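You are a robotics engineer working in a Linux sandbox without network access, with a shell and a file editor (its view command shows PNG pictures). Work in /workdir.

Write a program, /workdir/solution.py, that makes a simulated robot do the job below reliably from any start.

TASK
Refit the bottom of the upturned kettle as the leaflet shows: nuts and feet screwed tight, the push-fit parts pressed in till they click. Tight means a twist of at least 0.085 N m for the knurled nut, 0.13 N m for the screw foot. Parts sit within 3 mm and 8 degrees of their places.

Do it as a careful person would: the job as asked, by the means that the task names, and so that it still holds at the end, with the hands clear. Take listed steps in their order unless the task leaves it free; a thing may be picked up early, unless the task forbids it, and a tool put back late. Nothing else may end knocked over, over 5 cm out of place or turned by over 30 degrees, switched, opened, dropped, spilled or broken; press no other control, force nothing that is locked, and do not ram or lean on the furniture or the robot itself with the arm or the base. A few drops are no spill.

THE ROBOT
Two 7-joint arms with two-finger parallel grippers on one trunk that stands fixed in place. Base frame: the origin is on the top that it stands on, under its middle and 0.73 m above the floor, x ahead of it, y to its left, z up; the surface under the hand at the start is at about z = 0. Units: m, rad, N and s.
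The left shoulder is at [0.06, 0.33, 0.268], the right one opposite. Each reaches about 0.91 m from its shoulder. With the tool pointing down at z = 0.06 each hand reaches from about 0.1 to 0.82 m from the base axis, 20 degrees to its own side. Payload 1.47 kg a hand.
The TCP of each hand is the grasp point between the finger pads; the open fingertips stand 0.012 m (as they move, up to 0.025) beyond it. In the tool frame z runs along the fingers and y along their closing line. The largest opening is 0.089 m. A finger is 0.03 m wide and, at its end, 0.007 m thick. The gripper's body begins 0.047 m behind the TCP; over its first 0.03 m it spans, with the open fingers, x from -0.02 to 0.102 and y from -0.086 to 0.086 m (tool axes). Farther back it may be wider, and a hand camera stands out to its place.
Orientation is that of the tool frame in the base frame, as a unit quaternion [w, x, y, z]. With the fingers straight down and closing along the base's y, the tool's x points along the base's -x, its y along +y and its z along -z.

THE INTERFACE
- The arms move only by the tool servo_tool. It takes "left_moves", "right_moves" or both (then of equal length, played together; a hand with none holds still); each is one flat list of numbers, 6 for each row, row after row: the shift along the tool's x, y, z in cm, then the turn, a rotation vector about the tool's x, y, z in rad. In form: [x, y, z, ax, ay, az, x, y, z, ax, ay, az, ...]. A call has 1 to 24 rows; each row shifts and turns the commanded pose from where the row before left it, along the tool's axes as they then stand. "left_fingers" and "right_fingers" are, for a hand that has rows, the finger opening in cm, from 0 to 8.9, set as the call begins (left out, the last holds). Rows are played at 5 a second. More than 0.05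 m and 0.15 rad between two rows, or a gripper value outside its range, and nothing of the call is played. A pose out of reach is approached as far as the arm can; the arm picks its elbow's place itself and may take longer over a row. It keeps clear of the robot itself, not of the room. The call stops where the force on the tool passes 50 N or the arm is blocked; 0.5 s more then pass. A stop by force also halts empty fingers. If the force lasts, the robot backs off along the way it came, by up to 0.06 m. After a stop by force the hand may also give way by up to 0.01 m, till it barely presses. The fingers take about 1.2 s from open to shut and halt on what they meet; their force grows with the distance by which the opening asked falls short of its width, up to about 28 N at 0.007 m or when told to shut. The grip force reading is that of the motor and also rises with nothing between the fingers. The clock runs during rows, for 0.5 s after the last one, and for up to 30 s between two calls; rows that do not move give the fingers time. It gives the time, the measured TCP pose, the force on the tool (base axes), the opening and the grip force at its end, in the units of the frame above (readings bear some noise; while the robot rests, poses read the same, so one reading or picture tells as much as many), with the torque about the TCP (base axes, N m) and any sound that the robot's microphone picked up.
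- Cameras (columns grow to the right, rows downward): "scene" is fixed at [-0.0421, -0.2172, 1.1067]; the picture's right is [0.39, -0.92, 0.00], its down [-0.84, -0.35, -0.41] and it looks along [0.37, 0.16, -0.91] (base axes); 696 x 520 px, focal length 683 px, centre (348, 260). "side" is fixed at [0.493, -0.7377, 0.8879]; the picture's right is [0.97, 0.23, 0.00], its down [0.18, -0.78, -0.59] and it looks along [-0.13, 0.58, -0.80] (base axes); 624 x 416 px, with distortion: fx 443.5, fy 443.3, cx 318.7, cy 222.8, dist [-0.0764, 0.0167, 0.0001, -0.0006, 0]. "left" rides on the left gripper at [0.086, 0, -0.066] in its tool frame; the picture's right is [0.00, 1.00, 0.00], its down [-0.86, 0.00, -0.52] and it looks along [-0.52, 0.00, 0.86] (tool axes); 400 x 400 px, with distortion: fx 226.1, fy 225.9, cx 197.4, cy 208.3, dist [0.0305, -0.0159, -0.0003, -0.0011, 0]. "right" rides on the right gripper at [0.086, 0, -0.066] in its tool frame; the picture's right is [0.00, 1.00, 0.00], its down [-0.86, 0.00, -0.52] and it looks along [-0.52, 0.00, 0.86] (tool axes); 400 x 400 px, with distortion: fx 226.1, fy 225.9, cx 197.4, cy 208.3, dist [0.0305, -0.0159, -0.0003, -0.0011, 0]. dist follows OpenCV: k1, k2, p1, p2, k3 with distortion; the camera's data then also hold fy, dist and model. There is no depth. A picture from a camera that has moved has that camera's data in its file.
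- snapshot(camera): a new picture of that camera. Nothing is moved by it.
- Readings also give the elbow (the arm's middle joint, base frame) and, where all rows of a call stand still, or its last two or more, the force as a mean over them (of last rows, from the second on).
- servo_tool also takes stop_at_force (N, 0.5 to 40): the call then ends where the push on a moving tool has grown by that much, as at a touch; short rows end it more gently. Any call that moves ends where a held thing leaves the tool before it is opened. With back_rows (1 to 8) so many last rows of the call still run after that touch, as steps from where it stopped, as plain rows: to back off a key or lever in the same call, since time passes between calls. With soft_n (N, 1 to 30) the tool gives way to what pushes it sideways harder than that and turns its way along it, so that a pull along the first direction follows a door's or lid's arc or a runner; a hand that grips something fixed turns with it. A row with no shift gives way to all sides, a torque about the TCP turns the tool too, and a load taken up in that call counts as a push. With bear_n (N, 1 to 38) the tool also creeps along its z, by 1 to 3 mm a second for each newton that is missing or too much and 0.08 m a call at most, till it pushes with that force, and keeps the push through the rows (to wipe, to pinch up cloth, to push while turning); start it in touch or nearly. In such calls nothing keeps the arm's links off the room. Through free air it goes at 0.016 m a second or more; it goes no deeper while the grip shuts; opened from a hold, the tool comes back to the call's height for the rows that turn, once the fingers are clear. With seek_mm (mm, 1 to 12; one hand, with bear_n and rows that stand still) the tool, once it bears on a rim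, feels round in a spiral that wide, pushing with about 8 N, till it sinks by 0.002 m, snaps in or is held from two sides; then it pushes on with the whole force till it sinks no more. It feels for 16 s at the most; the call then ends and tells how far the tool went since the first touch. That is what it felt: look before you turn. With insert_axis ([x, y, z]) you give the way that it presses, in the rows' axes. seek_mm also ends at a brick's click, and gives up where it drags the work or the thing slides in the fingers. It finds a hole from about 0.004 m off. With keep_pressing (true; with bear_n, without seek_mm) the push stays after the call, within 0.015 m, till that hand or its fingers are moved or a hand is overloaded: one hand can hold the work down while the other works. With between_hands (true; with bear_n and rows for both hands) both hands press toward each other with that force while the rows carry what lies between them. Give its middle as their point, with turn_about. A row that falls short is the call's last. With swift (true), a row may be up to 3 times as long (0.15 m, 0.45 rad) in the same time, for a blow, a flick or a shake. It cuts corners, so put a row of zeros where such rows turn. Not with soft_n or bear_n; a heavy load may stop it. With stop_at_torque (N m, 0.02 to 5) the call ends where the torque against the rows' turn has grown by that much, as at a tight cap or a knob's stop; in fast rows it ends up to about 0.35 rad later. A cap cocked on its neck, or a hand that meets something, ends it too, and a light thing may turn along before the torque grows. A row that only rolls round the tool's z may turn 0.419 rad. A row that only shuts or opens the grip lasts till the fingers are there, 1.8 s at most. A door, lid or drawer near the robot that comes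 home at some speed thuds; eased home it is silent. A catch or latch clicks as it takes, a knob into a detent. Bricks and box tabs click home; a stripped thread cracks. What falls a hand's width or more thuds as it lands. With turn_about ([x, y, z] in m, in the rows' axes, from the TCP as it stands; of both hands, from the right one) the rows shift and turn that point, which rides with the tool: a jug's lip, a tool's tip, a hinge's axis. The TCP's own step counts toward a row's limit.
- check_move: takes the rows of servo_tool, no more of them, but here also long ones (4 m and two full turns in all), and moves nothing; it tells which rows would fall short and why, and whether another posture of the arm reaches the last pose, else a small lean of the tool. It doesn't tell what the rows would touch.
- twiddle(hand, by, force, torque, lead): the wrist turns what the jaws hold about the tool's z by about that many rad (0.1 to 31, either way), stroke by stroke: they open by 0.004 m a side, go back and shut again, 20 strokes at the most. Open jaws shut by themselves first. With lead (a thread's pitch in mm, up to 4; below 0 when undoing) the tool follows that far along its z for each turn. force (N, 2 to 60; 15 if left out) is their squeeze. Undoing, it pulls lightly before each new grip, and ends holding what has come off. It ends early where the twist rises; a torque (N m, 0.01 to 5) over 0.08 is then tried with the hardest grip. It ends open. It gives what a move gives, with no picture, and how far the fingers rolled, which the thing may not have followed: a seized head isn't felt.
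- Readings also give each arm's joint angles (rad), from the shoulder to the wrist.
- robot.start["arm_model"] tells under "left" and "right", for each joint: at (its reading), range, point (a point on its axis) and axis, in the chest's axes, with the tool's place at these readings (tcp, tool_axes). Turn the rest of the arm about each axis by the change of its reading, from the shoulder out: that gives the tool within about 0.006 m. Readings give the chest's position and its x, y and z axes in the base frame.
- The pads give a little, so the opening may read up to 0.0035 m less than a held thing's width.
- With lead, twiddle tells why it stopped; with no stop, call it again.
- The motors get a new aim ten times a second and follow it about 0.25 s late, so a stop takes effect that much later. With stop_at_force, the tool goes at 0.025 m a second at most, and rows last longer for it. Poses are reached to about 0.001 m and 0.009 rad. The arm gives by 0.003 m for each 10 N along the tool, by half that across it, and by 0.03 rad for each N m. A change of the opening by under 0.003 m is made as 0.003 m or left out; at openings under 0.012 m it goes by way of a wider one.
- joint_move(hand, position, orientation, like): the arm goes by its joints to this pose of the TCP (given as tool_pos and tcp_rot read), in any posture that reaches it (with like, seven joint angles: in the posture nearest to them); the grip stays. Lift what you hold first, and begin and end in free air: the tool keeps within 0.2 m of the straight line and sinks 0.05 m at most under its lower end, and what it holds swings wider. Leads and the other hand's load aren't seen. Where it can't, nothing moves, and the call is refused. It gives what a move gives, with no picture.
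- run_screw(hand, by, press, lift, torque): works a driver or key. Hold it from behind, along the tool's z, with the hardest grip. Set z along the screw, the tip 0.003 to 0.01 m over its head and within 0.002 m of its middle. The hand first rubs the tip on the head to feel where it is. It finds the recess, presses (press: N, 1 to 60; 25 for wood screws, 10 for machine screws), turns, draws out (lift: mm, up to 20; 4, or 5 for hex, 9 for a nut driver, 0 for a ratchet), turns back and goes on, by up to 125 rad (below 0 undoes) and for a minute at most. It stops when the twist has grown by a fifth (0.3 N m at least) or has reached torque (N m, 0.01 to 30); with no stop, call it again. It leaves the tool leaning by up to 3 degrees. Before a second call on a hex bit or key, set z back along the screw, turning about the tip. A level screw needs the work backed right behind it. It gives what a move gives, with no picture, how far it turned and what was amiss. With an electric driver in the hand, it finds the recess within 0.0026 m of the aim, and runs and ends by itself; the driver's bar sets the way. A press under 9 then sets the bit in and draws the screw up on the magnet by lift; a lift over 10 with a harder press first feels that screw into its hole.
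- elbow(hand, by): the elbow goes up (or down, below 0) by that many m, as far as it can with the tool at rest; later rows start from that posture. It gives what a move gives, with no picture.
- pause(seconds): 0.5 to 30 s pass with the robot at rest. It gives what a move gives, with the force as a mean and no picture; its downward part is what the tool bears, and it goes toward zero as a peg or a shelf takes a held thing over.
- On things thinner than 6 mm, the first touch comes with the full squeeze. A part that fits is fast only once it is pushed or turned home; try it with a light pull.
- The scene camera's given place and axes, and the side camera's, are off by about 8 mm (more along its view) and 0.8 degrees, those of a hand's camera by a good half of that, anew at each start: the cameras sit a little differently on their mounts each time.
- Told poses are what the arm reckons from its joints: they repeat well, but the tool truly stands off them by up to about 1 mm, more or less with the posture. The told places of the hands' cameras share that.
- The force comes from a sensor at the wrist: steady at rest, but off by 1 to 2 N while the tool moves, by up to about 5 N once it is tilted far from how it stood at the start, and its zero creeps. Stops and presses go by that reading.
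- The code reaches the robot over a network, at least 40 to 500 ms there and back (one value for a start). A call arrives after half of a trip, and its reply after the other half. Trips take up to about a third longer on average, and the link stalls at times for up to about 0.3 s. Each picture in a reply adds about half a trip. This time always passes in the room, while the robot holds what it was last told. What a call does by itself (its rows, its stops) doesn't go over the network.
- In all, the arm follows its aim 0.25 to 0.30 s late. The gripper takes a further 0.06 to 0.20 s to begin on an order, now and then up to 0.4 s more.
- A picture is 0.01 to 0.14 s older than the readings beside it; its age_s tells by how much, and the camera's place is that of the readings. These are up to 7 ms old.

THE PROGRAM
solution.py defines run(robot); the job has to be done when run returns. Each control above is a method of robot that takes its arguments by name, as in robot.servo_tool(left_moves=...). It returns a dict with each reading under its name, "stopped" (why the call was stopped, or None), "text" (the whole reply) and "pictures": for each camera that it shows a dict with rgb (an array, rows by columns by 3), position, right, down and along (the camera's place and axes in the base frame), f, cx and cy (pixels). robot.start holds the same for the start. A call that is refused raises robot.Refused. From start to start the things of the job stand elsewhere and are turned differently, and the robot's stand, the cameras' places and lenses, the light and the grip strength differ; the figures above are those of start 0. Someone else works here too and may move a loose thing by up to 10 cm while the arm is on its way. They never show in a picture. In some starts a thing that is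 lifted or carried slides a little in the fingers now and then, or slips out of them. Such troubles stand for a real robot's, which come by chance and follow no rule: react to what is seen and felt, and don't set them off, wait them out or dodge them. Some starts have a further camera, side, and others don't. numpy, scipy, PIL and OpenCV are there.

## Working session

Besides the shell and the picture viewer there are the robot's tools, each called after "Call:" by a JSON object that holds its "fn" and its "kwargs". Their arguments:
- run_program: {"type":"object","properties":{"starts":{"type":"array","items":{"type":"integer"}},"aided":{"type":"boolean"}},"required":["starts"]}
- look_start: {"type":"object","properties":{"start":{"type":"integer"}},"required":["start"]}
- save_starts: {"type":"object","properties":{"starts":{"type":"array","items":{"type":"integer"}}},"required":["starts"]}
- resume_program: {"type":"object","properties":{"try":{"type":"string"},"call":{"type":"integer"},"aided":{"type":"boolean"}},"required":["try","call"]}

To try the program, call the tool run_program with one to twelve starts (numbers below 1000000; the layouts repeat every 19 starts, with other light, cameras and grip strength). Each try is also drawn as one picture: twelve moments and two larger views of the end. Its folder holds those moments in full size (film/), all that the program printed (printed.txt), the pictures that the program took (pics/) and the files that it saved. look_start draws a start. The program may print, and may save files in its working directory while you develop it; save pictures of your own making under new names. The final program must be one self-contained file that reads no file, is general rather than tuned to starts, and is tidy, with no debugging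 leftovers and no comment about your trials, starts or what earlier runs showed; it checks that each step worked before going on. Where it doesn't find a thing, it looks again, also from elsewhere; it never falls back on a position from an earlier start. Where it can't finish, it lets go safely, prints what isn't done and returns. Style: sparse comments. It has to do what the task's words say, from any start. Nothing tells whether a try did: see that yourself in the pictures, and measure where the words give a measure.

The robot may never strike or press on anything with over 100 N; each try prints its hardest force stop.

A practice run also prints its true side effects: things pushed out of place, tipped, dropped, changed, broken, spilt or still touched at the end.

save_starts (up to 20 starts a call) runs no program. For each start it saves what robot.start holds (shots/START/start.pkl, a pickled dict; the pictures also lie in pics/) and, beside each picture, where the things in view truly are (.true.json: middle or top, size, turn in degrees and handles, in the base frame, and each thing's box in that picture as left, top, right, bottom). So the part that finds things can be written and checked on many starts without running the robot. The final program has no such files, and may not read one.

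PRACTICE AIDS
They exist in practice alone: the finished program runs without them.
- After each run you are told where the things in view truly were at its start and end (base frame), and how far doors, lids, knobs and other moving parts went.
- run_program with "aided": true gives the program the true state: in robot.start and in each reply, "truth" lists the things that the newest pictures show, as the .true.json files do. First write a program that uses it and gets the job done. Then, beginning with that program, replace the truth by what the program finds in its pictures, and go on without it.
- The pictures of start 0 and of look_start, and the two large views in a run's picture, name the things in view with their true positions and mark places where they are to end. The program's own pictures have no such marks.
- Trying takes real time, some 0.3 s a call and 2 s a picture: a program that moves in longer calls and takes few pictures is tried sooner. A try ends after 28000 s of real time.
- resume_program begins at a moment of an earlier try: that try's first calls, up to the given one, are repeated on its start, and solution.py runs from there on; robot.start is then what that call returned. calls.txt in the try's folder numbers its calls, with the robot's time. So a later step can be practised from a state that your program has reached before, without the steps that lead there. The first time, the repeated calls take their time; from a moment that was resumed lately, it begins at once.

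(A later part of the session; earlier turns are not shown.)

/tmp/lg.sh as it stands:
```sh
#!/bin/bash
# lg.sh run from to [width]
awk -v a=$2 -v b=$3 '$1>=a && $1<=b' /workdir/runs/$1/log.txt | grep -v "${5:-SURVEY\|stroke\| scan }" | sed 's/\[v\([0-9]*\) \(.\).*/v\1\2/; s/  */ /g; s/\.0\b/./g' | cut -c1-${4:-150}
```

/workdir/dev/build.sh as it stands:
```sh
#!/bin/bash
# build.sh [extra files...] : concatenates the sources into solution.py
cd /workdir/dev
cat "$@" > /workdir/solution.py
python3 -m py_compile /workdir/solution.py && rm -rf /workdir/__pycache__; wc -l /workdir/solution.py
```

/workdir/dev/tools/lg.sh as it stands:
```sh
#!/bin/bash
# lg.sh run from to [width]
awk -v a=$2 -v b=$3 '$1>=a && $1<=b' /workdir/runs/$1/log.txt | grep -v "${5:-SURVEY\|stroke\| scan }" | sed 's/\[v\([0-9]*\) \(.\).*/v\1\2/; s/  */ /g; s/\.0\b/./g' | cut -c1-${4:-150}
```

Call:
{"fn": "resume_program", "kwargs": {"try": "041_start101", "call": 1052, "aided": true}}

```text
start 101: the program ran to its end; ended at 2186 s after 374 calls; force stops 0; side effects: none; picture: runs/044_start101/film.png
truly, at the start (base frame, m): thermal cut-out middle [0.192, 0.22, 0.007], turned -143.0 degrees; kettle control middle [0.528, 0.249, 0.015], turned 102.0 degrees; ceramic spacer middle [0.272, -0.109, 0.007], turned 6.0 degrees; ceramic spacer middle [0.51, 0.11, 0.007], turned 155.0 degrees; steam pipe middle [0.448, 0.221, 0.013], turned 33.0 degrees; coupler seal middle [0.347, -0.137, 0.006], turned 173.0 degrees; bottom cover middle [0.472, -0.375, 0.022], turned -154.0 degrees; knurled nut middle [0.472, 0.134, 0.006], turned -18.0 degrees; knurled nut middle [0.283, 0.174, 0.006], turned 18.0 degrees; red link middle [0.503, 0.348, 0.006], turned -15.0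 degrees; blue link middle [0.321, -0.047, 0.006], turned -103.0 degrees; pilot light middle [0.213, 0.058, 0.006], turned 21.0 degrees; switch arm middle [0.576, 0.15, 0.005], turned -82.0 degrees; switch paddle middle [0.22, -0.197, 0.006], turned -80.0 degrees; screw foot middle [0.261, -0.265, 0.007], turned 20.0 degrees; screw foot middle [0.296, -0.165, 0.007], turned 150.0 degrees
truly, at the end (base frame, m): 
Stopped: the seal does not go down
Not done: coupler seal, switch arm, bottom cover, screw foot, screw foot, screw foot, switch paddle, vent cap
sim 2186 real 857 cpu 11 seeks 0
```

```bash
cd /workdir && /tmp/lg.sh 044_start101 0 9999 100 "scan\|kettle\|plan\|decide" | head -60
```

```text
 1705.9 2 v001l
 1707.5 4 v002r
 1712.1 9 v003r
 1712.1 9 seal lean 22 0.76
 1721.3 15 top [ 1.57 0.27 22.24]
 1721.3 15 top pressed 22.24 [ 1.1 0.4 -0.2] 14.4
 1722.3 16 work 4 [ 0.67 -0.23 22.54] [1.9 0.9 2.1]
 1724.4 17 work 5 [ 1.27 -0.53 21.74] [2.5 0.8 3.5]
 1726. 18 work 6 [ 1.27 -0.13 21.64] [ 1. -0.2 4.9]
 1728.4 20 work 7 [ 1.07 0.87 20.24] [1.4 1.7 5.4]
 1730. 21 work 8 [ 1.47 1.47 19.94] [1. 1.9 6.4]
 1732.5 23 work 10 [ 1.37 1.07 19.84] [1.2 0.3 8.1]
 1735. 25 work 13 [ 1.67 1.07 19.54] [-0.8 -1. 12.1]
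 1739.4 29 flat 18.8
 1740.3 30 STOPPED stopped in row 1 (right hand): the held thing left the tool; the commanded pose i
 1744.4 34 v004r
 1744.4 34 seal lean 32 0.63
 1752.5 39 v005r
 1758.6 43 top [ 0.49 0.45 26.94]
 1758.6 43 top pressed 26.94 [-0.3 -0.2 0.6] 17.6
 1761.1 44 dragged [ 0.3 -0.15 25.44] [-0.3 0.1 0. ]
 1765.9 49 work 4 [ 0.5 0.05 19.94] [0. 0.1 2.8]
 1767.5 50 work 5 [-0.3 0.45 19.94] [0.3 1.7 3.4]
 1769.1 51 work 6 [ 0.5 -0.15 18.94] [0.3 0. 4.7]
 1771.6 53 work 7 [ 1.3 0.65 17.94] [1. 0.8 5.4]
 1774.1 55 work 8 [ 1.5 -0.25 17.54] [ 1.8 -1.2 6.8]
 1778.2 57 flat 14.4
 1782.7 61 v006r
 1789.6 66 top [ 0.4 -0.05 17.04]
 1795.8 71 STOPPED stopped in row 1 (right hand): the held thing left the tool; the commanded pose i
 1801.8 76 top pressed 11.24 [-3.7 -2.5 25. ] 27.5
 1804. 78 STOPPED stopped in row 1 (right hand): the held thing left the tool; the commanded pose is
 1810.5 84 v007r
 1810.5 84 seal lean 32 0.78
 1816.8 89 v008r
 1826.5 96 top [-0.75 -0.05 25.44]
 1826.5 96 top pressed 25.44 [-0.5 0.2 0.5] 18.4
 1829.3 97 dragged [ 0.36 0.37 23.74] [-2. 0.2 1. ]
 1831.2 99 work 4 [ 0.36 0.47 22.94] [-1. 0.2 3.1]
 1832.7 100 work 5 [ 0.66 0.57 22.54] [-0.5 -0.1 3.5]
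 1835.2 102 work 6 [ 0.76 0.57 21.44] [ 0.2 -0.5 4.7]
 1838.7 105 work 7 [ 0.26 0.47 19.54] [0.4 1. 5.1]
 1842.7 108 work 8 [ 0.06 -0.23 16.54] [-0.6 -0.8 7.2]
 1845.2 110 work 10 [-0.64 -0.13 15.94] [-0.9 0.5 8.8]
 1849.3 113 flat 15.9
 1853. 117 v009r
 1862.1 124 top [ 0.56 0.07 19.74]
 1869.3 131 top pressed 14.74 [-2.9 -2.2 24.2] 26.9
 1872.8 134 STOPPED stopped in row 1 (right hand): the held thing left the tool; the commanded pose 
 1879.5 140 v010r
 1879.5 140 seal lean 26 0.79
 1890.4 145 v011r
 1897.4 150 top [ 0.67 0.23 25.94]
 1897.4 150 top pressed 25.94 [-0.2 -0.1 0.7] 17.6
 1899.5 151 dragged [-0.74 0.05 25.44] [-0.9 -0.2 0.5]
 1901.4 153 work 4 [-0.14 -0.05 24.14] [-0.2 -0.4 3.7]
 1904.1 155 work 5 [-0.44 1.25 22.84] [1.1 2. 3.6]
 1907.5 158 work 6 [-0.04 1.15 21.34] [2. 1.7 4.8]
 1911.1 161 work 7 [ 0.06 1.35 18.74] [-0.7 0.4 7.3]
 1913.6 163 work 8 [ 0.46 1.85 17.34] [1.4 1.4 6.8]
```

```bash
cd /workdir && cat dev/b.sh && wc -l dev/src/*.py
```

```text
#!/bin/bash
cd /workdir/dev; ./build.sh src/*.py x_keep.py "$@"
   131 dev/src/a_geo.py
   123 dev/src/b_arm.py
   210 dev/src/c_move.py
   116 dev/src/d_parts.py
   251 dev/src/e_see.py
   132 dev/src/f_find.py
   256 dev/src/g_spot.py
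   343 dev/src/h_scene.py
   224 dev/src/i_grasp.py
   521 dev/src/j_job.py
  2307 total
```

```bash
cd /workdir && cat dev/src/j_job.py
```

```text
# ---------------------------------------------------------------- handling

class Handler(Planner):
    def gripping(self, arm):
        width, force = (0.013, 2.5) if arm.held.kind is SEAL else (arm.held.width - 0.004, 8)
        return arm.opening > width and self.reply[arm.name + "_gripper_force"] > force

    def check_hold(self, arm):
        if not self.gripping(arm):
            name, self.last_place = arm.held.kind.name, arm.pose[:3, 3]
            arm.hold(None)
            raise Trouble("the %s slipped out" % name)

    def take(self, step):
        """Ends with the step's part held upright from above."""
        thing, watcher, shifts, looks, hovers = None, None, 0, 0, 0
        for _ in range(24):
            self.stay = 1.5 * max(hovers, 1)
            if thing is None:
                thing, watcher = self.find(step.kind, self.last_place), None
            self.last_place, thing.shifts = thing.middle, shifts
            unsure = thing.doubtful or not (thing.upright or thing.evidence or thing.expected)
            plan = None if unsure else self.plan_grasp(thing, step)
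            looks = looks + 1 if plan is None and not unsure else looks
            if looks > 2:
                self.dismiss(thing)
                raise Trouble("no way to take the %s" % thing.kind.name)
            if plan is None:
                watcher = self.look_round(thing)
                thing = self.examine(watcher, thing)
                continue
            arm, grasp, self.plan = plan.arm, plan.tag, plan
            note("plan", step.kind.name, arm.name, "cost", round(plan.cost, 2), round(grasp.cost, 2), "lean", round(np.arccos(min(1, -plan.goal[2, 2])) / DEG), "final" if grasp.lay is None else grasp.lay[2, :3].round(1), (thing.middle / MM).round(1), thing.pose[2, :3].round(2))  # DEV
            if step.kind is COVER and grasp.lay is None and not self.measured_from(grasp.onward):
                self.measure_kettle(grasp.onward)
                watcher = None
            if abs(arm.opening - plan.opening) > 0.002:
                self.fingers(arm, plan.opening)
            if watcher is not arm or not self.stands_at(arm, plan.hover):
                self.go(arm, plan.hover, plan.posture)
                thing, watcher, hovers = self.examine(arm, thing), arm, hovers + 1
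                continue
            self.stay, hovers = 1.5, 0
            self.pick(plan, thing)
            if grasp.lay is None:
                return arm, grasp
            shifts += size(grasp.lay[2, :3] - thing.pose[2, :3]) < 0.1 and not thing.propped
            thing, watcher = self.put(arm, step, grasp.lay), None
        raise Trouble("the %s does not come right" % step.kind.name)

    def measured_from(self, plan):
        return self.gauge is not None and self.gauge[0] is plan.arm and size(turn_of(inv(self.gauge[1]) @ plan.goal)) < 0.6

    def measure_kettle(self, plan):
        """The cover hides the kettle, so the camera measures it beforehand from where the hand will come."""
        self.go(plan.arm, plan.hover, plan.posture)
        self.track_kettle(self.look(plan.arm))
        self.gauge = plan.arm, plan.goal

    def pick(self, plan, thing):
        arm, grasp = plan.arm, plan.tag
        self.slide(arm, moved(plan.goal, plan.way * 0.025))
        if self.slide(arm, plan.goal, step=0.005, stop_at_force=5)["stopped"] and apart(arm.pose, plan.goal) > 0.002:
            self.loose.remove(thing)
            raise Trouble("the fingers met something on the way to the %s" % thing.kind.name)
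        self.settle(arm, plan.goal)
        self.fingers(arm, 0.02 if thing.kind is SEAL else 0)
        held = Thing(thing.kind, inv(arm.pose) @ thing.pose, 1)
        held.pose[1, 3], held.width = inv(grasp.pose)[1, 3], grasp.width
        note("pick", "width", round(arm.opening / MM, 1), "of", round(grasp.width / MM, 1), "off", ((inv(plan.goal) @ arm.pose)[:3, 3] / MM).round(2))  # DEV
        self.loose.remove(thing)
        arm.hold(held)
        leeway = 0.004 if grasp.lay is not None else 0.0025
        if not self.gripping(arm) or thing.kind is not SEAL and abs(arm.opening - grasp.width) > leeway:
            arm.hold(None)
            self.fingers(arm, plan.opening)
            self.slide(arm, plan.hover)
            self.scan(self.look(arm))
            raise Trouble("the fingers did not close on the %s" % thing.kind.name)
        if thing.kind in (BLUE_LINK, RED_LINK) and grasp.lay is None and (arm.opening > 0.013) != (grasp.width > 0.013):
            held.pose, held.width = held.pose @ at(yaw=np.pi / 2), 0.026 - grasp.width
        self.look(arm)  # DEV
        self.slide(arm, plan.hover)
        self.check_hold(arm)

    def put(self, arm, step, lay):
        """Sets the held part down on a bare place, turned as given."""
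        for _ in range(4):
            plan = self.plan = self.plan_put(arm, step, lay)
            self.go(arm, plan.hover, plan.posture)
            self.check_hold(arm)
            self.scan(self.look(arm))
            placed = plan.tag
            if self.fine_gap(plan.goal[None], plan.opening)[0] > 0 and clearance([thing.solid for thing in self.loose], placed.filling()[None], 0.0)[0] > 0.005:
                break
        note("put", (placed.middle / MM).round(1), "drop", round((plan.goal @ arm.held.pose - placed.pose)[2, 3] / MM, 1), "lean", round(np.arccos(min(1, -plan.goal[2, 2])) / DEG), round(plan.cost, 2))  # DEV
        self.slide(arm, moved(plan.goal, UP * 0.012))
        self.settle(arm, moved(plan.goal, UP * 0.008))
        self.slide(arm, moved(plan.goal, -UP * 0.004), step=0.002, stop_at_force=2.5)
        self.fingers(arm, plan.opening)
        arm.hold(None)
        self.slide(arm, plan.hover)
        placed.expected = True
        self.loose.append(placed)
        return placed


# ---------------------------------------------------------------- fitting

class Fitter(Handler):
    def __init__(self, robot):
        super().__init__(robot)
        self.last_place = self.gauge = self.plan = None
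        self.zero = np.zeros(3)

    def height(self, arm, goal):
        return arm.pose[2, 3] - goal[2, 3]

    def inward(self, arm):
        way = (arm.base - arm.pose[:3, 3]) * (1, 1, 0)
        return way / size(way)

    def press(self, arm, most, done=lambda: False, stride=9):
        """Pushes straight down in steps, making up for the arm's sideways give."""
        start, leaned = arm.pose[:3, 3].copy(), (arm.force - self.zero)[2]
        for _ in range(16):
            force = arm.force - self.zero
            if done() or force[2] > most - 2:
                break
            more = min(stride, most - force[2])
            aside = self.inward(arm) * (force[2] + more - leaned) * 0.06 * MM + (force * 0.12 * MM + 0.3 * (start - arm.pose[:3, 3])) * (1, 1, 0)
            leaned = force[2] + more
            self.nudge(arm, aside - UP * more * 0.4 * MM)

    def ease(self, arm):
        for _ in range(6):
            force = arm.force - self.zero
            if force[2] < 3:
                break
            self.nudge(arm, (UP * force[2] * 0.4 - self.inward(arm) * force[2] * 0.07 + force * (0.12, 0.12, 0)) * MM)

    def come_over(self, arm, pose):
        self.slide(arm, pose, rest=1)
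        self.settle(arm, pose)
        self.call("pause", seconds=0.5)
        self.zero = arm.force

    def touch_down(self, arm, goal, force=4):
        self.slide(arm, moved(goal, -UP * 0.003), step=0.003, stop_at_force=force)

    def in_hand(self, arm, view):
        """How the held part has slid along the pads, as far as the camera can tell."""
        held = arm.held
        body, pose = centred(held.kind), arm.pose @ held.pose @ at(*held.kind.middle)
        x, y, z = arm.pose[:3, :3].T
        free = np.array([np.r_[x, 0, 0, 0], np.r_[0, 0, 0, y], np.r_[y, 0, 0, 0], np.r_[0, 0, 0, z]])
        best = search([view], body, pose, grid(free, (0.008, 0.0005), (0.2, 0.05), (0.0005, 0.0005)), every=1 + 3 * (held.kind is COVER))
        best, agree, _ = refine([view], body, best, free[:3 + bool(held.kind.period)], reaches=(2, 1.5, 1.5, 1.2))
        note("in hand", ((best - pose)[:3, 3] @ arm.pose[:3, :3] / MM).round(2), (turn_of(best @ inv(pose)) @ arm.pose[:3, :3] / DEG).round(1), round(agree, 2))  # DEV
        return inv(arm.pose) @ best @ at(*-held.kind.middle), agree

    def seat_plan(self, arm, step, held):
        plans = self.seat_plans([arm], step, Grasp(inv(held.pose), held.width))
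        if not plans:
            raise Trouble("no way to the seat of the %s" % step.kind.name)
        return min(plans, key=lambda plan: plan.cost)

    def insert(self, arm, step):
        held = arm.held
        plan = self.seat_plan(arm, step, held)
        seat, self.plan = inv(self.kettle) @ plan.goal @ held.pose, plan
        self.go(arm, plan.hover, plan.posture)
        self.check_hold(arm)
        if step.kind is not COVER:
            self.track_kettle(self.look(arm))
            self.slide(arm, moved(self.kettle @ seat @ inv(held.pose), UP * (step.meets + 0.012)))
        view = self.look(arm)
        if step.kind is not COVER:
            self.track_kettle(view, 0.002)
        else:
            grip, agree = self.in_hand(arm, view)
            held.pose = grip if agree > 0.4 else held.pose
        goal = self.kettle @ seat @ inv(held.pose)
        self.clicks = 0
        self.come_over(arm, moved(goal, UP * (step.meets + 0.004)))
        self.check_hold(arm)
        note("over", ((arm.pose - goal)[:3, 3] / MM).round(2))  # DEV
        self.enter(arm, step, goal)
        getattr(self, step.finish)(arm, step, goal)
        self.slide(arm, moved(arm.pose, UP * (plan.hover[2, 3] - arm.pose[2, 3])))

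    def enter(self, arm, step, goal):
        """Lowers the part till it stops, and feels for its guide where it stops too high."""
        limit = (step.meets + step.sinks) / 2 if step.finish != "work_on" else step.meets - 0.002
        self.touch_down(arm, goal, 1.5 if step.kind is SEAL else 4)
        note("down", ((arm.pose - goal)[:3, 3] / MM).round(2), "limit", round(limit / MM, 1))  # DEV
        if step.kind is SEAL:
            return
        for reach, most in (0, 10), (2, 16), (3, 19), (4, 19):
            if reach:
                self.ease(arm)
                self.play(arm, np.zeros((3, 6)), bear_n=6, seek_mm=reach)
                note("SEEK", ((arm.pose - goal)[:3, 3] / MM).round(2), str(self.reply["stopped"])[28:70])  # DEV
                self.check_hold(arm)
            if step.kind in SNUG and self.height(arm, goal) < step.meets + 0.001:
                self.twist_down(arm, goal, limit, range(7, most + 1, 3))
            if size((arm.pose - goal)[:2, 3]) > 0.0065:
                break
            if self.height(arm, goal) < limit or self.clicks:
                return
        if self.draws_off(arm, step):
            raise Trouble("the %s does not go onto its seat" % step.kind.name)

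    def wiggle(self, arm, down, turn=0.1):
        self.play(arm, [(0, 0, 25 * down, 0, 0, way * turn) for way in (1, -1, -1, 1)])

    def twist_down(self, arm, goal, height, forces, turn=0.1):
        """Works a snug round part down to a height."""
        for most in forces:
            if self.height(arm, goal) < height or self.clicks:
                return
            self.press(arm, most)
            note("work", most, ((arm.pose - goal)[:3, 3] / MM).round(2), (arm.force - self.zero).round(1))  # DEV
            if self.height(arm, goal) > height and not self.clicks:
                self.wiggle(arm, 0.0007, turn)

    def let_go(self, arm):
        self.ease(arm)
        self.fingers(arm, arm.held.width + 0.006)
        arm.hold(None)

    def draws_off(self, arm, step):
        """Draws the held part off its guide. The kettle is light, so a part that sticks is set back instead."""
        self.ease(arm)
        low = arm.pose
        for rise in np.arange(0.004, step.meets + 0.01, 0.005):
            self.slide(arm, moved(low, UP * rise), step=0.002, rest=3)
            note("draw", round(rise / MM), (arm.force - self.zero).round(1))  # DEV
            if (arm.force - self.zero)[2] < -2:
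                self.slide(arm, low, step=0.002)
                return False
        return True

    def take_back(self, arm, step, fault):
        if self.draws_off(arm, step):
            raise Trouble("the %s %s" % (step.kind.name, fault))
        self.let_go(arm)
        raise Lost("the %s %s, and sticks" % (step.kind.name, fault))

    def regrip(self, arm, step, held, height):
        """Takes hold again of a part that stands so high over its seat; returns the tool's pose at the seat."""
        self.slide(arm, moved(arm.pose, UP * 0.03))
        self.fingers(arm, held.width + 0.007)
        plan = self.seat_plan(arm, step, held)
        self.go(arm, plan.hover, plan.posture)
        grip = moved(plan.goal, UP * max(height, 0))
        if self.slide(arm, grip, step=0.005, stop_at_force=5)["stopped"] and apart(arm.pose, grip) > 0.002:
            raise Lost("the %s stands askew" % step.kind.name)
        self.come_over(arm, grip)
        self.fingers(arm, 0)
        arm.hold(held)
        self.check_hold(arm)
        return plan.goal

    def lay(self, arm, step, goal):
        self.press(arm, 7)
        note("laid", ((arm.pose - goal)[:3, 3] / MM).round(2), self.clicks)  # DEV
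        if self.height(arm, goal) > 0.002:
            self.take_back(arm, step, "stays too high")
        self.let_go(arm)

    def work_on(self, arm, step, goal):
        """The pipe may catch on the heater beside it, and is then tried further inward.
        Under a harder push the pads may slide, so its top is felt afterwards."""
        held, inward = arm.held, (self.kettle - goal)[:3, 3] * (1, 1, 0)
        for _ in range(3):
            for shift, most in (0, 9), (0.7, 12), (1.2, 15), (1.6, 18):
                if shift:
                    self.ease(arm)
                    self.wiggle(arm, -0.002)
                    self.settle(arm, moved(goal, UP * self.height(arm, goal) + inward / size(inward) * shift * MM))
                self.twist_down(arm, goal, 0.0015, range(6, most + 1, 3))
                if self.height(arm, goal) < 0.0015:
                    self.press(arm, 22)
                    break
            note("laid", ((arm.pose - goal)[:3, 3] / MM).round(2), self.clicks)  # DEV
            self.let_go(arm)
            left = 0 if most < 15 else self.push_top(arm, self.reach_top(arm, step, 0), step.meets, 6)
            if abs(left) < 0.0018:
                return
            goal = self.regrip(arm, step, held, left)
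        self.take_back(arm, step, "stays too high")

    def click(self, arm, step, goal):
        held = arm.held
        self.press(arm, 33, lambda: self.clicks or self.height(arm, goal) < -0.003)
        note("clicked", self.clicks, ((arm.pose - goal)[:3, 3] / MM).round(2), (arm.force - self.zero).round(1))  # DEV
        self.let_go(arm)
        for most in 40, 44:
            if not self.clicks:
                left = self.push_top(arm, self.reach_top(arm, step, 0), step.meets, most, lambda: self.clicks)
        if not self.clicks:
            self.twist_down(arm, self.regrip(arm, step, held, left), -0.002, range(8, 30, 4), 0.1 * (step.kind in SNUG))
            if not self.clicks:
                self.take_back(arm, step, "does not click")
            self.let_go(arm)

    def reach_top(self, arm, step, opening, yaws=ROUND):
        """Brings the fingertips over a part; returns the pose in which they would rest on it once it is seated."""
        top = step.kind.body[0, 6] if step.kind is SWITCH_ARM else step.kind.extent[2]
        spot = self.kettle @ step.seat @ at(*step.kind.pinches[0][0][0, :2], top + fingertip(opening))
        self.slide(arm, moved(arm.pose, UP * (spot[2, 3] + 0.034 - arm.pose[2, 3])))
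        plan = min(self.plans([arm], [spot @ at(yaw=yaw) @ DOWN for yaw in yaws], opening), key=lambda plan: plan.cost, default=None)
        if plan is None:
            raise Lost("no room to press on the %s" % step.kind.name)
        local = inv(self.kettle) @ plan.goal
        self.tried.append(plan)
        self.fingers(arm, opening)
        self.go(arm, plan.hover, plan.posture)
        self.track_kettle(self.look(arm))
        return self.kettle @ local

    def push_top(self, arm, goal, height, most, done=lambda: False):
        """Presses with the fingertips on a part that stands about so high over its seat; returns how high it ends."""
        self.come_over(arm, moved(goal, UP * (height + 0.005)))
        self.touch_down(arm, goal, 3)
        note("top", ((arm.pose - goal)[:3, 3] / MM).round(2))  # DEV
        self.press(arm, most, done)
        left = self.height(arm, goal)
        note("top pressed", round(left / MM, 2), (arm.force - self.zero).round(1), round(arm.opening / MM, 1))  # DEV
        self.ease(arm)
        return left

    def slip_over(self, arm, step, goal):
        """The seal is oval in the grip and rounds out on the coupler's top."""
        for opening in 0.024, 0.028, 0.032, 0.038:
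            self.fingers(arm, opening)
        arm.hold(None)
        self.push_seal(arm, step)

    def seal_lean(self, view, step):
        """The level part of the seal's axis as it perches on the coupler; it points to the low side."""
        body, free, fits = centred(SEAL), np.eye(6), []
        for yaw, tilt in [(0, 0), *itertools.product(ROUND[::2], (0.22, 0.45))]:
            pose = self.kettle @ step.seat @ at(z=step.meets + SEAL.middle[2] - 0.011 * tilt, yaw=yaw) @ spin(y=tilt)
            fits.append(search([view], body, pose, grid(free, (0.004, 0.001), (0.004, 0.001), (0.002, 0.001))))
        pose = max(fits, key=lambda pose: edge_score([view], body, pose))
        pose, agree, _ = refine([view], body, pose, free[[0, 1, 3, 4]], reaches=(2, 1.5, 1.5, 1.2))
        note("seal lean", round(np.arccos(pose[2, 2]) / DEG), round(agree, 2))  # DEV
        return pose[:3, 2] * (1, 1, 0) * (agree > 0.5)

    def level_seal(self, arm, step, lean):
        """A straight push locks a seal that leans far, so its top is dragged towards its high side."""
        yaws = np.arctan2(lean[1], lean[0]) - heading(self.kettle) + np.array([70, 90, 110, -70, -90, -110]) * DEG
        goal = self.reach_top(arm, step, 0.0245, yaws)
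        self.fingers(arm, 0.018)
        start = moved(goal, 0.017 * lean)
        self.push_top(arm, start, step.meets, 0)
        self.slide(arm, moved(goal, UP * self.height(arm, goal)), step=0.001, bear_n=3)
        note("dragged", ((arm.pose - goal)[:3, 3] / MM).round(2), (arm.force - self.zero).round(1))  # DEV
        return goal

    def push_seal(self, arm, step):
        """Presses the seal level and flush with the coupler's top, then down from both sides."""
        left, flush = step.meets, step.meets - SEAL.extent[2]
        for count, opening in enumerate((0.0245, 0.026, 0.0245, 0.027, 0.0255, 0.0245, 0.026)):
            goal = self.reach_top(arm, step, opening)
            if left > flush - 0.004:
                lean = self.seal_lean(arm.last_view, step)
                if size(lean) > 0.25 and count >= getattr(self, 'skip', 0):  # DEV
                    goal = self.level_seal(arm, step, lean)
                else:
                    self.fingers(arm, 0.014)
                    self.push_top(arm, goal, step.meets, 0)
                self.twist_down(arm, goal, flush + 0.001, (4, 5, 6, 7, 8, 10, 13, 16, 20, 24)[:7 + count], 0.35)
                self.ease(arm)
                left = self.height(arm, goal)
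                note("flat", round(left / MM, 1))  # DEV
                if left > flush + 0.0025:
                    continue
                self.slide(arm, moved(goal, UP * (left + 0.005)))
                self.fingers(arm, 0.05); self.look(arm)  # DEV
                self.fingers(arm, opening)
            left = self.push_top(arm, goal, left, 26, lambda: arm.opening < opening - 0.002)
            self.fingers(arm, 0.037)
            if left < -0.006:
                raise Trouble("the seal is not on the coupler")
            if left < (0.0015 if count else 0.0007):
                return
        raise Lost("the seal does not go down")

    def free_arc(self, arm, axis, opening):
        """The widest range of turns of the tool about its present one that touches nothing."""
        turns = np.arange(-66, 67) * 5 * DEG
        poses = np.array([axis @ at(yaw=turn) for turn in turns])
        joint = arm.q[6] - arm.side * turns
        free = (self.fine_gap(poses, opening) > 1.2 * MM) & (joint > arm.low[6] + 0.2) & (joint < arm.high[6] - 0.2)
        Q = np.c_[np.tile(arm.q[:6], (len(turns), 1)), joint]
        free &= self.gaps(arm, Q, opening)[0] > 0.004
        free[66] = True
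        arcs = ndimage.label(free)[0]
        return turns[arcs == arcs[66]][[0, -1]]

    def screw(self, arm, step, goal):
        """Turns stroke by stroke, and at the end in small steps till the twist is there."""
        self.press(arm, 6)
        self.ease(arm)
        opening = arm.held.width + 0.006
        axis = moved(goal, (arm.pose - goal)[:3, 3] * (0.5, 0.5, 0))
        first, last = self.free_arc(arm, axis, opening)
        note("arc", round(first / DEG), round(last / DEG), "height", round(self.height(arm, goal) / MM, 2))  # DEV
        height, angle, turned, idle, slowly = step.sinks, 0.0, 0.0, [arm.torque[2]], False

        def turn_to(end, most, fingers=None, lead=0.0, **options):
            count = int(np.ceil(abs(end - angle) / most))
            row = (0, 0, 100 * lead * (end - angle) / count / 2 / np.pi, 0, 0, (end - angle) / count)
            self.play(arm, [np.zeros(6)] * (fingers is not None) + [row] * count, fingers, **options)
            middle = (angle + end) / 2
            return middle + wrap(turn_of(inv(axis) @ arm.pose)[2] - middle)

        while turned < 2 * np.pi * (step.sinks / step.pitch + 4):
            shut = None
            if angle > last - 0.15:
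                angle = turn_to(first, 0.4, opening)
                self.settle(arm, moved(axis, UP * height) @ at(yaw=first))
                idle.append(arm.torque[2])
                if slowly:
                    self.fingers(arm, 0)
                else:
                    shut = 0
            before = angle
            if slowly:
                angle = turn_to(angle + 0.1, 0.4, shut)
            else:
                angle = turn_to(last, 0.4, shut, step.pitch, stop_at_torque=0.1)
            turned += angle - before
            height = max(height - step.pitch * (angle - before) / 2 / np.pi, 0)
            twist = arm.torque[2] - np.median(idle[-8:])
            note("stroke", slowly, round(turned / 2 / np.pi, 2), "twist", round(twist, 3), "w", round(arm.opening / MM, 1), (arm.force - self.zero).round(1), bool(self.reply["stopped"]))  # DEV
            self.check_hold(arm)
            if twist > step.twist:
                if height < 1.5 * step.pitch:
                    break
                last = angle - 0.3
                if last < first + 0.4:
                    self.let_go(arm)
                    raise Lost("the %s jams before it is down" % step.kind.name)
            slowly = twist > 0.035 or (not slowly and bool(self.reply["stopped"]))
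        else:
            self.take_back(arm, step, "does not get tight")
        self.play(arm, (0, 0, 0, 0, 0, -0.02))
        self.let_go(arm)

    def recover(self):
        """Lifts the hands clear and sets down what they hold."""
        for arm in self.arms:
            if not arm.held and arm.opening < 0.004:
                self.fingers(arm, 0.012)
            for _ in range(8):
                if self.hand_gap(arm, arm.pose[None], arm.opening)[0] > 0.011:
                    break
                self.slide(arm, moved(arm.pose, UP * 0.02 if arm.pose[2, 2] < -0.95 else -0.02 * arm.pose[:3, 2]))
            if arm.held:
                self.check_hold(arm)
                up = (arm.pose @ arm.held.pose)[2, :3]
                lay = spin(*turn_of(max((T for T, _ in arm.held.kind.rests), key=lambda T: T[2, :3] @ up)))
                placed = self.put(arm, STEPS[len(self.fitted)], lay)
                placed.expected, placed.doubtful = False, placed.kind is not COVER

    def fit(self, step):
        self.last_place, self.sought, self.tried, self.refuted = None, None, [], []
        for _ in range(6):
            try:
                self.plan = None
                self.recover()
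                note("STEP", step.kind.name)  # DEV
                arm, _ = self.take(step)
                self.insert(arm, step)
                self.fitted.append(step)
                self.track_kettle(self.look(arm))
                return
            except Lost:
                raise
            except Trouble as trouble:
                note("TROUBLE", trouble)  # DEV
                if step in self.fitted:
                    return
                reason = trouble
                self.tried += [self.plan] * (self.plan is not None)
        raise reason

    def complete(self):
        wanted = [step.kind for step in STEPS] + [HOLDER]
        return all(sum(thing.trust > 0.22 for thing in self.known(kind)) >= wanted.count(kind) for kind in wanted)

    def work(self):
        for view in self.get_bearings():
            self.scan(view)
        self.survey(self.complete)
        for step in STEPS:
            self.fit(step)


def run(robot):
    fitter = Fitter(robot)
    watch(fitter)  # DEV
    try:
        fitter.work()
    except (Trouble, robot.Refused) as trouble:
        print("Stopped:", trouble)
    try:
        fitter.recover()
        for arm in fitter.arms:
            fitter.park(arm)
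    except (Trouble, robot.Refused) as trouble:
        print("While clearing the hands:", trouble)
    left = [step.kind.name for step in STEPS if step not in fitter.fitted]
    print("Not done: " + ", ".join(left) if left else "All parts are fitted.")
    report(fitter)  # DEV
```

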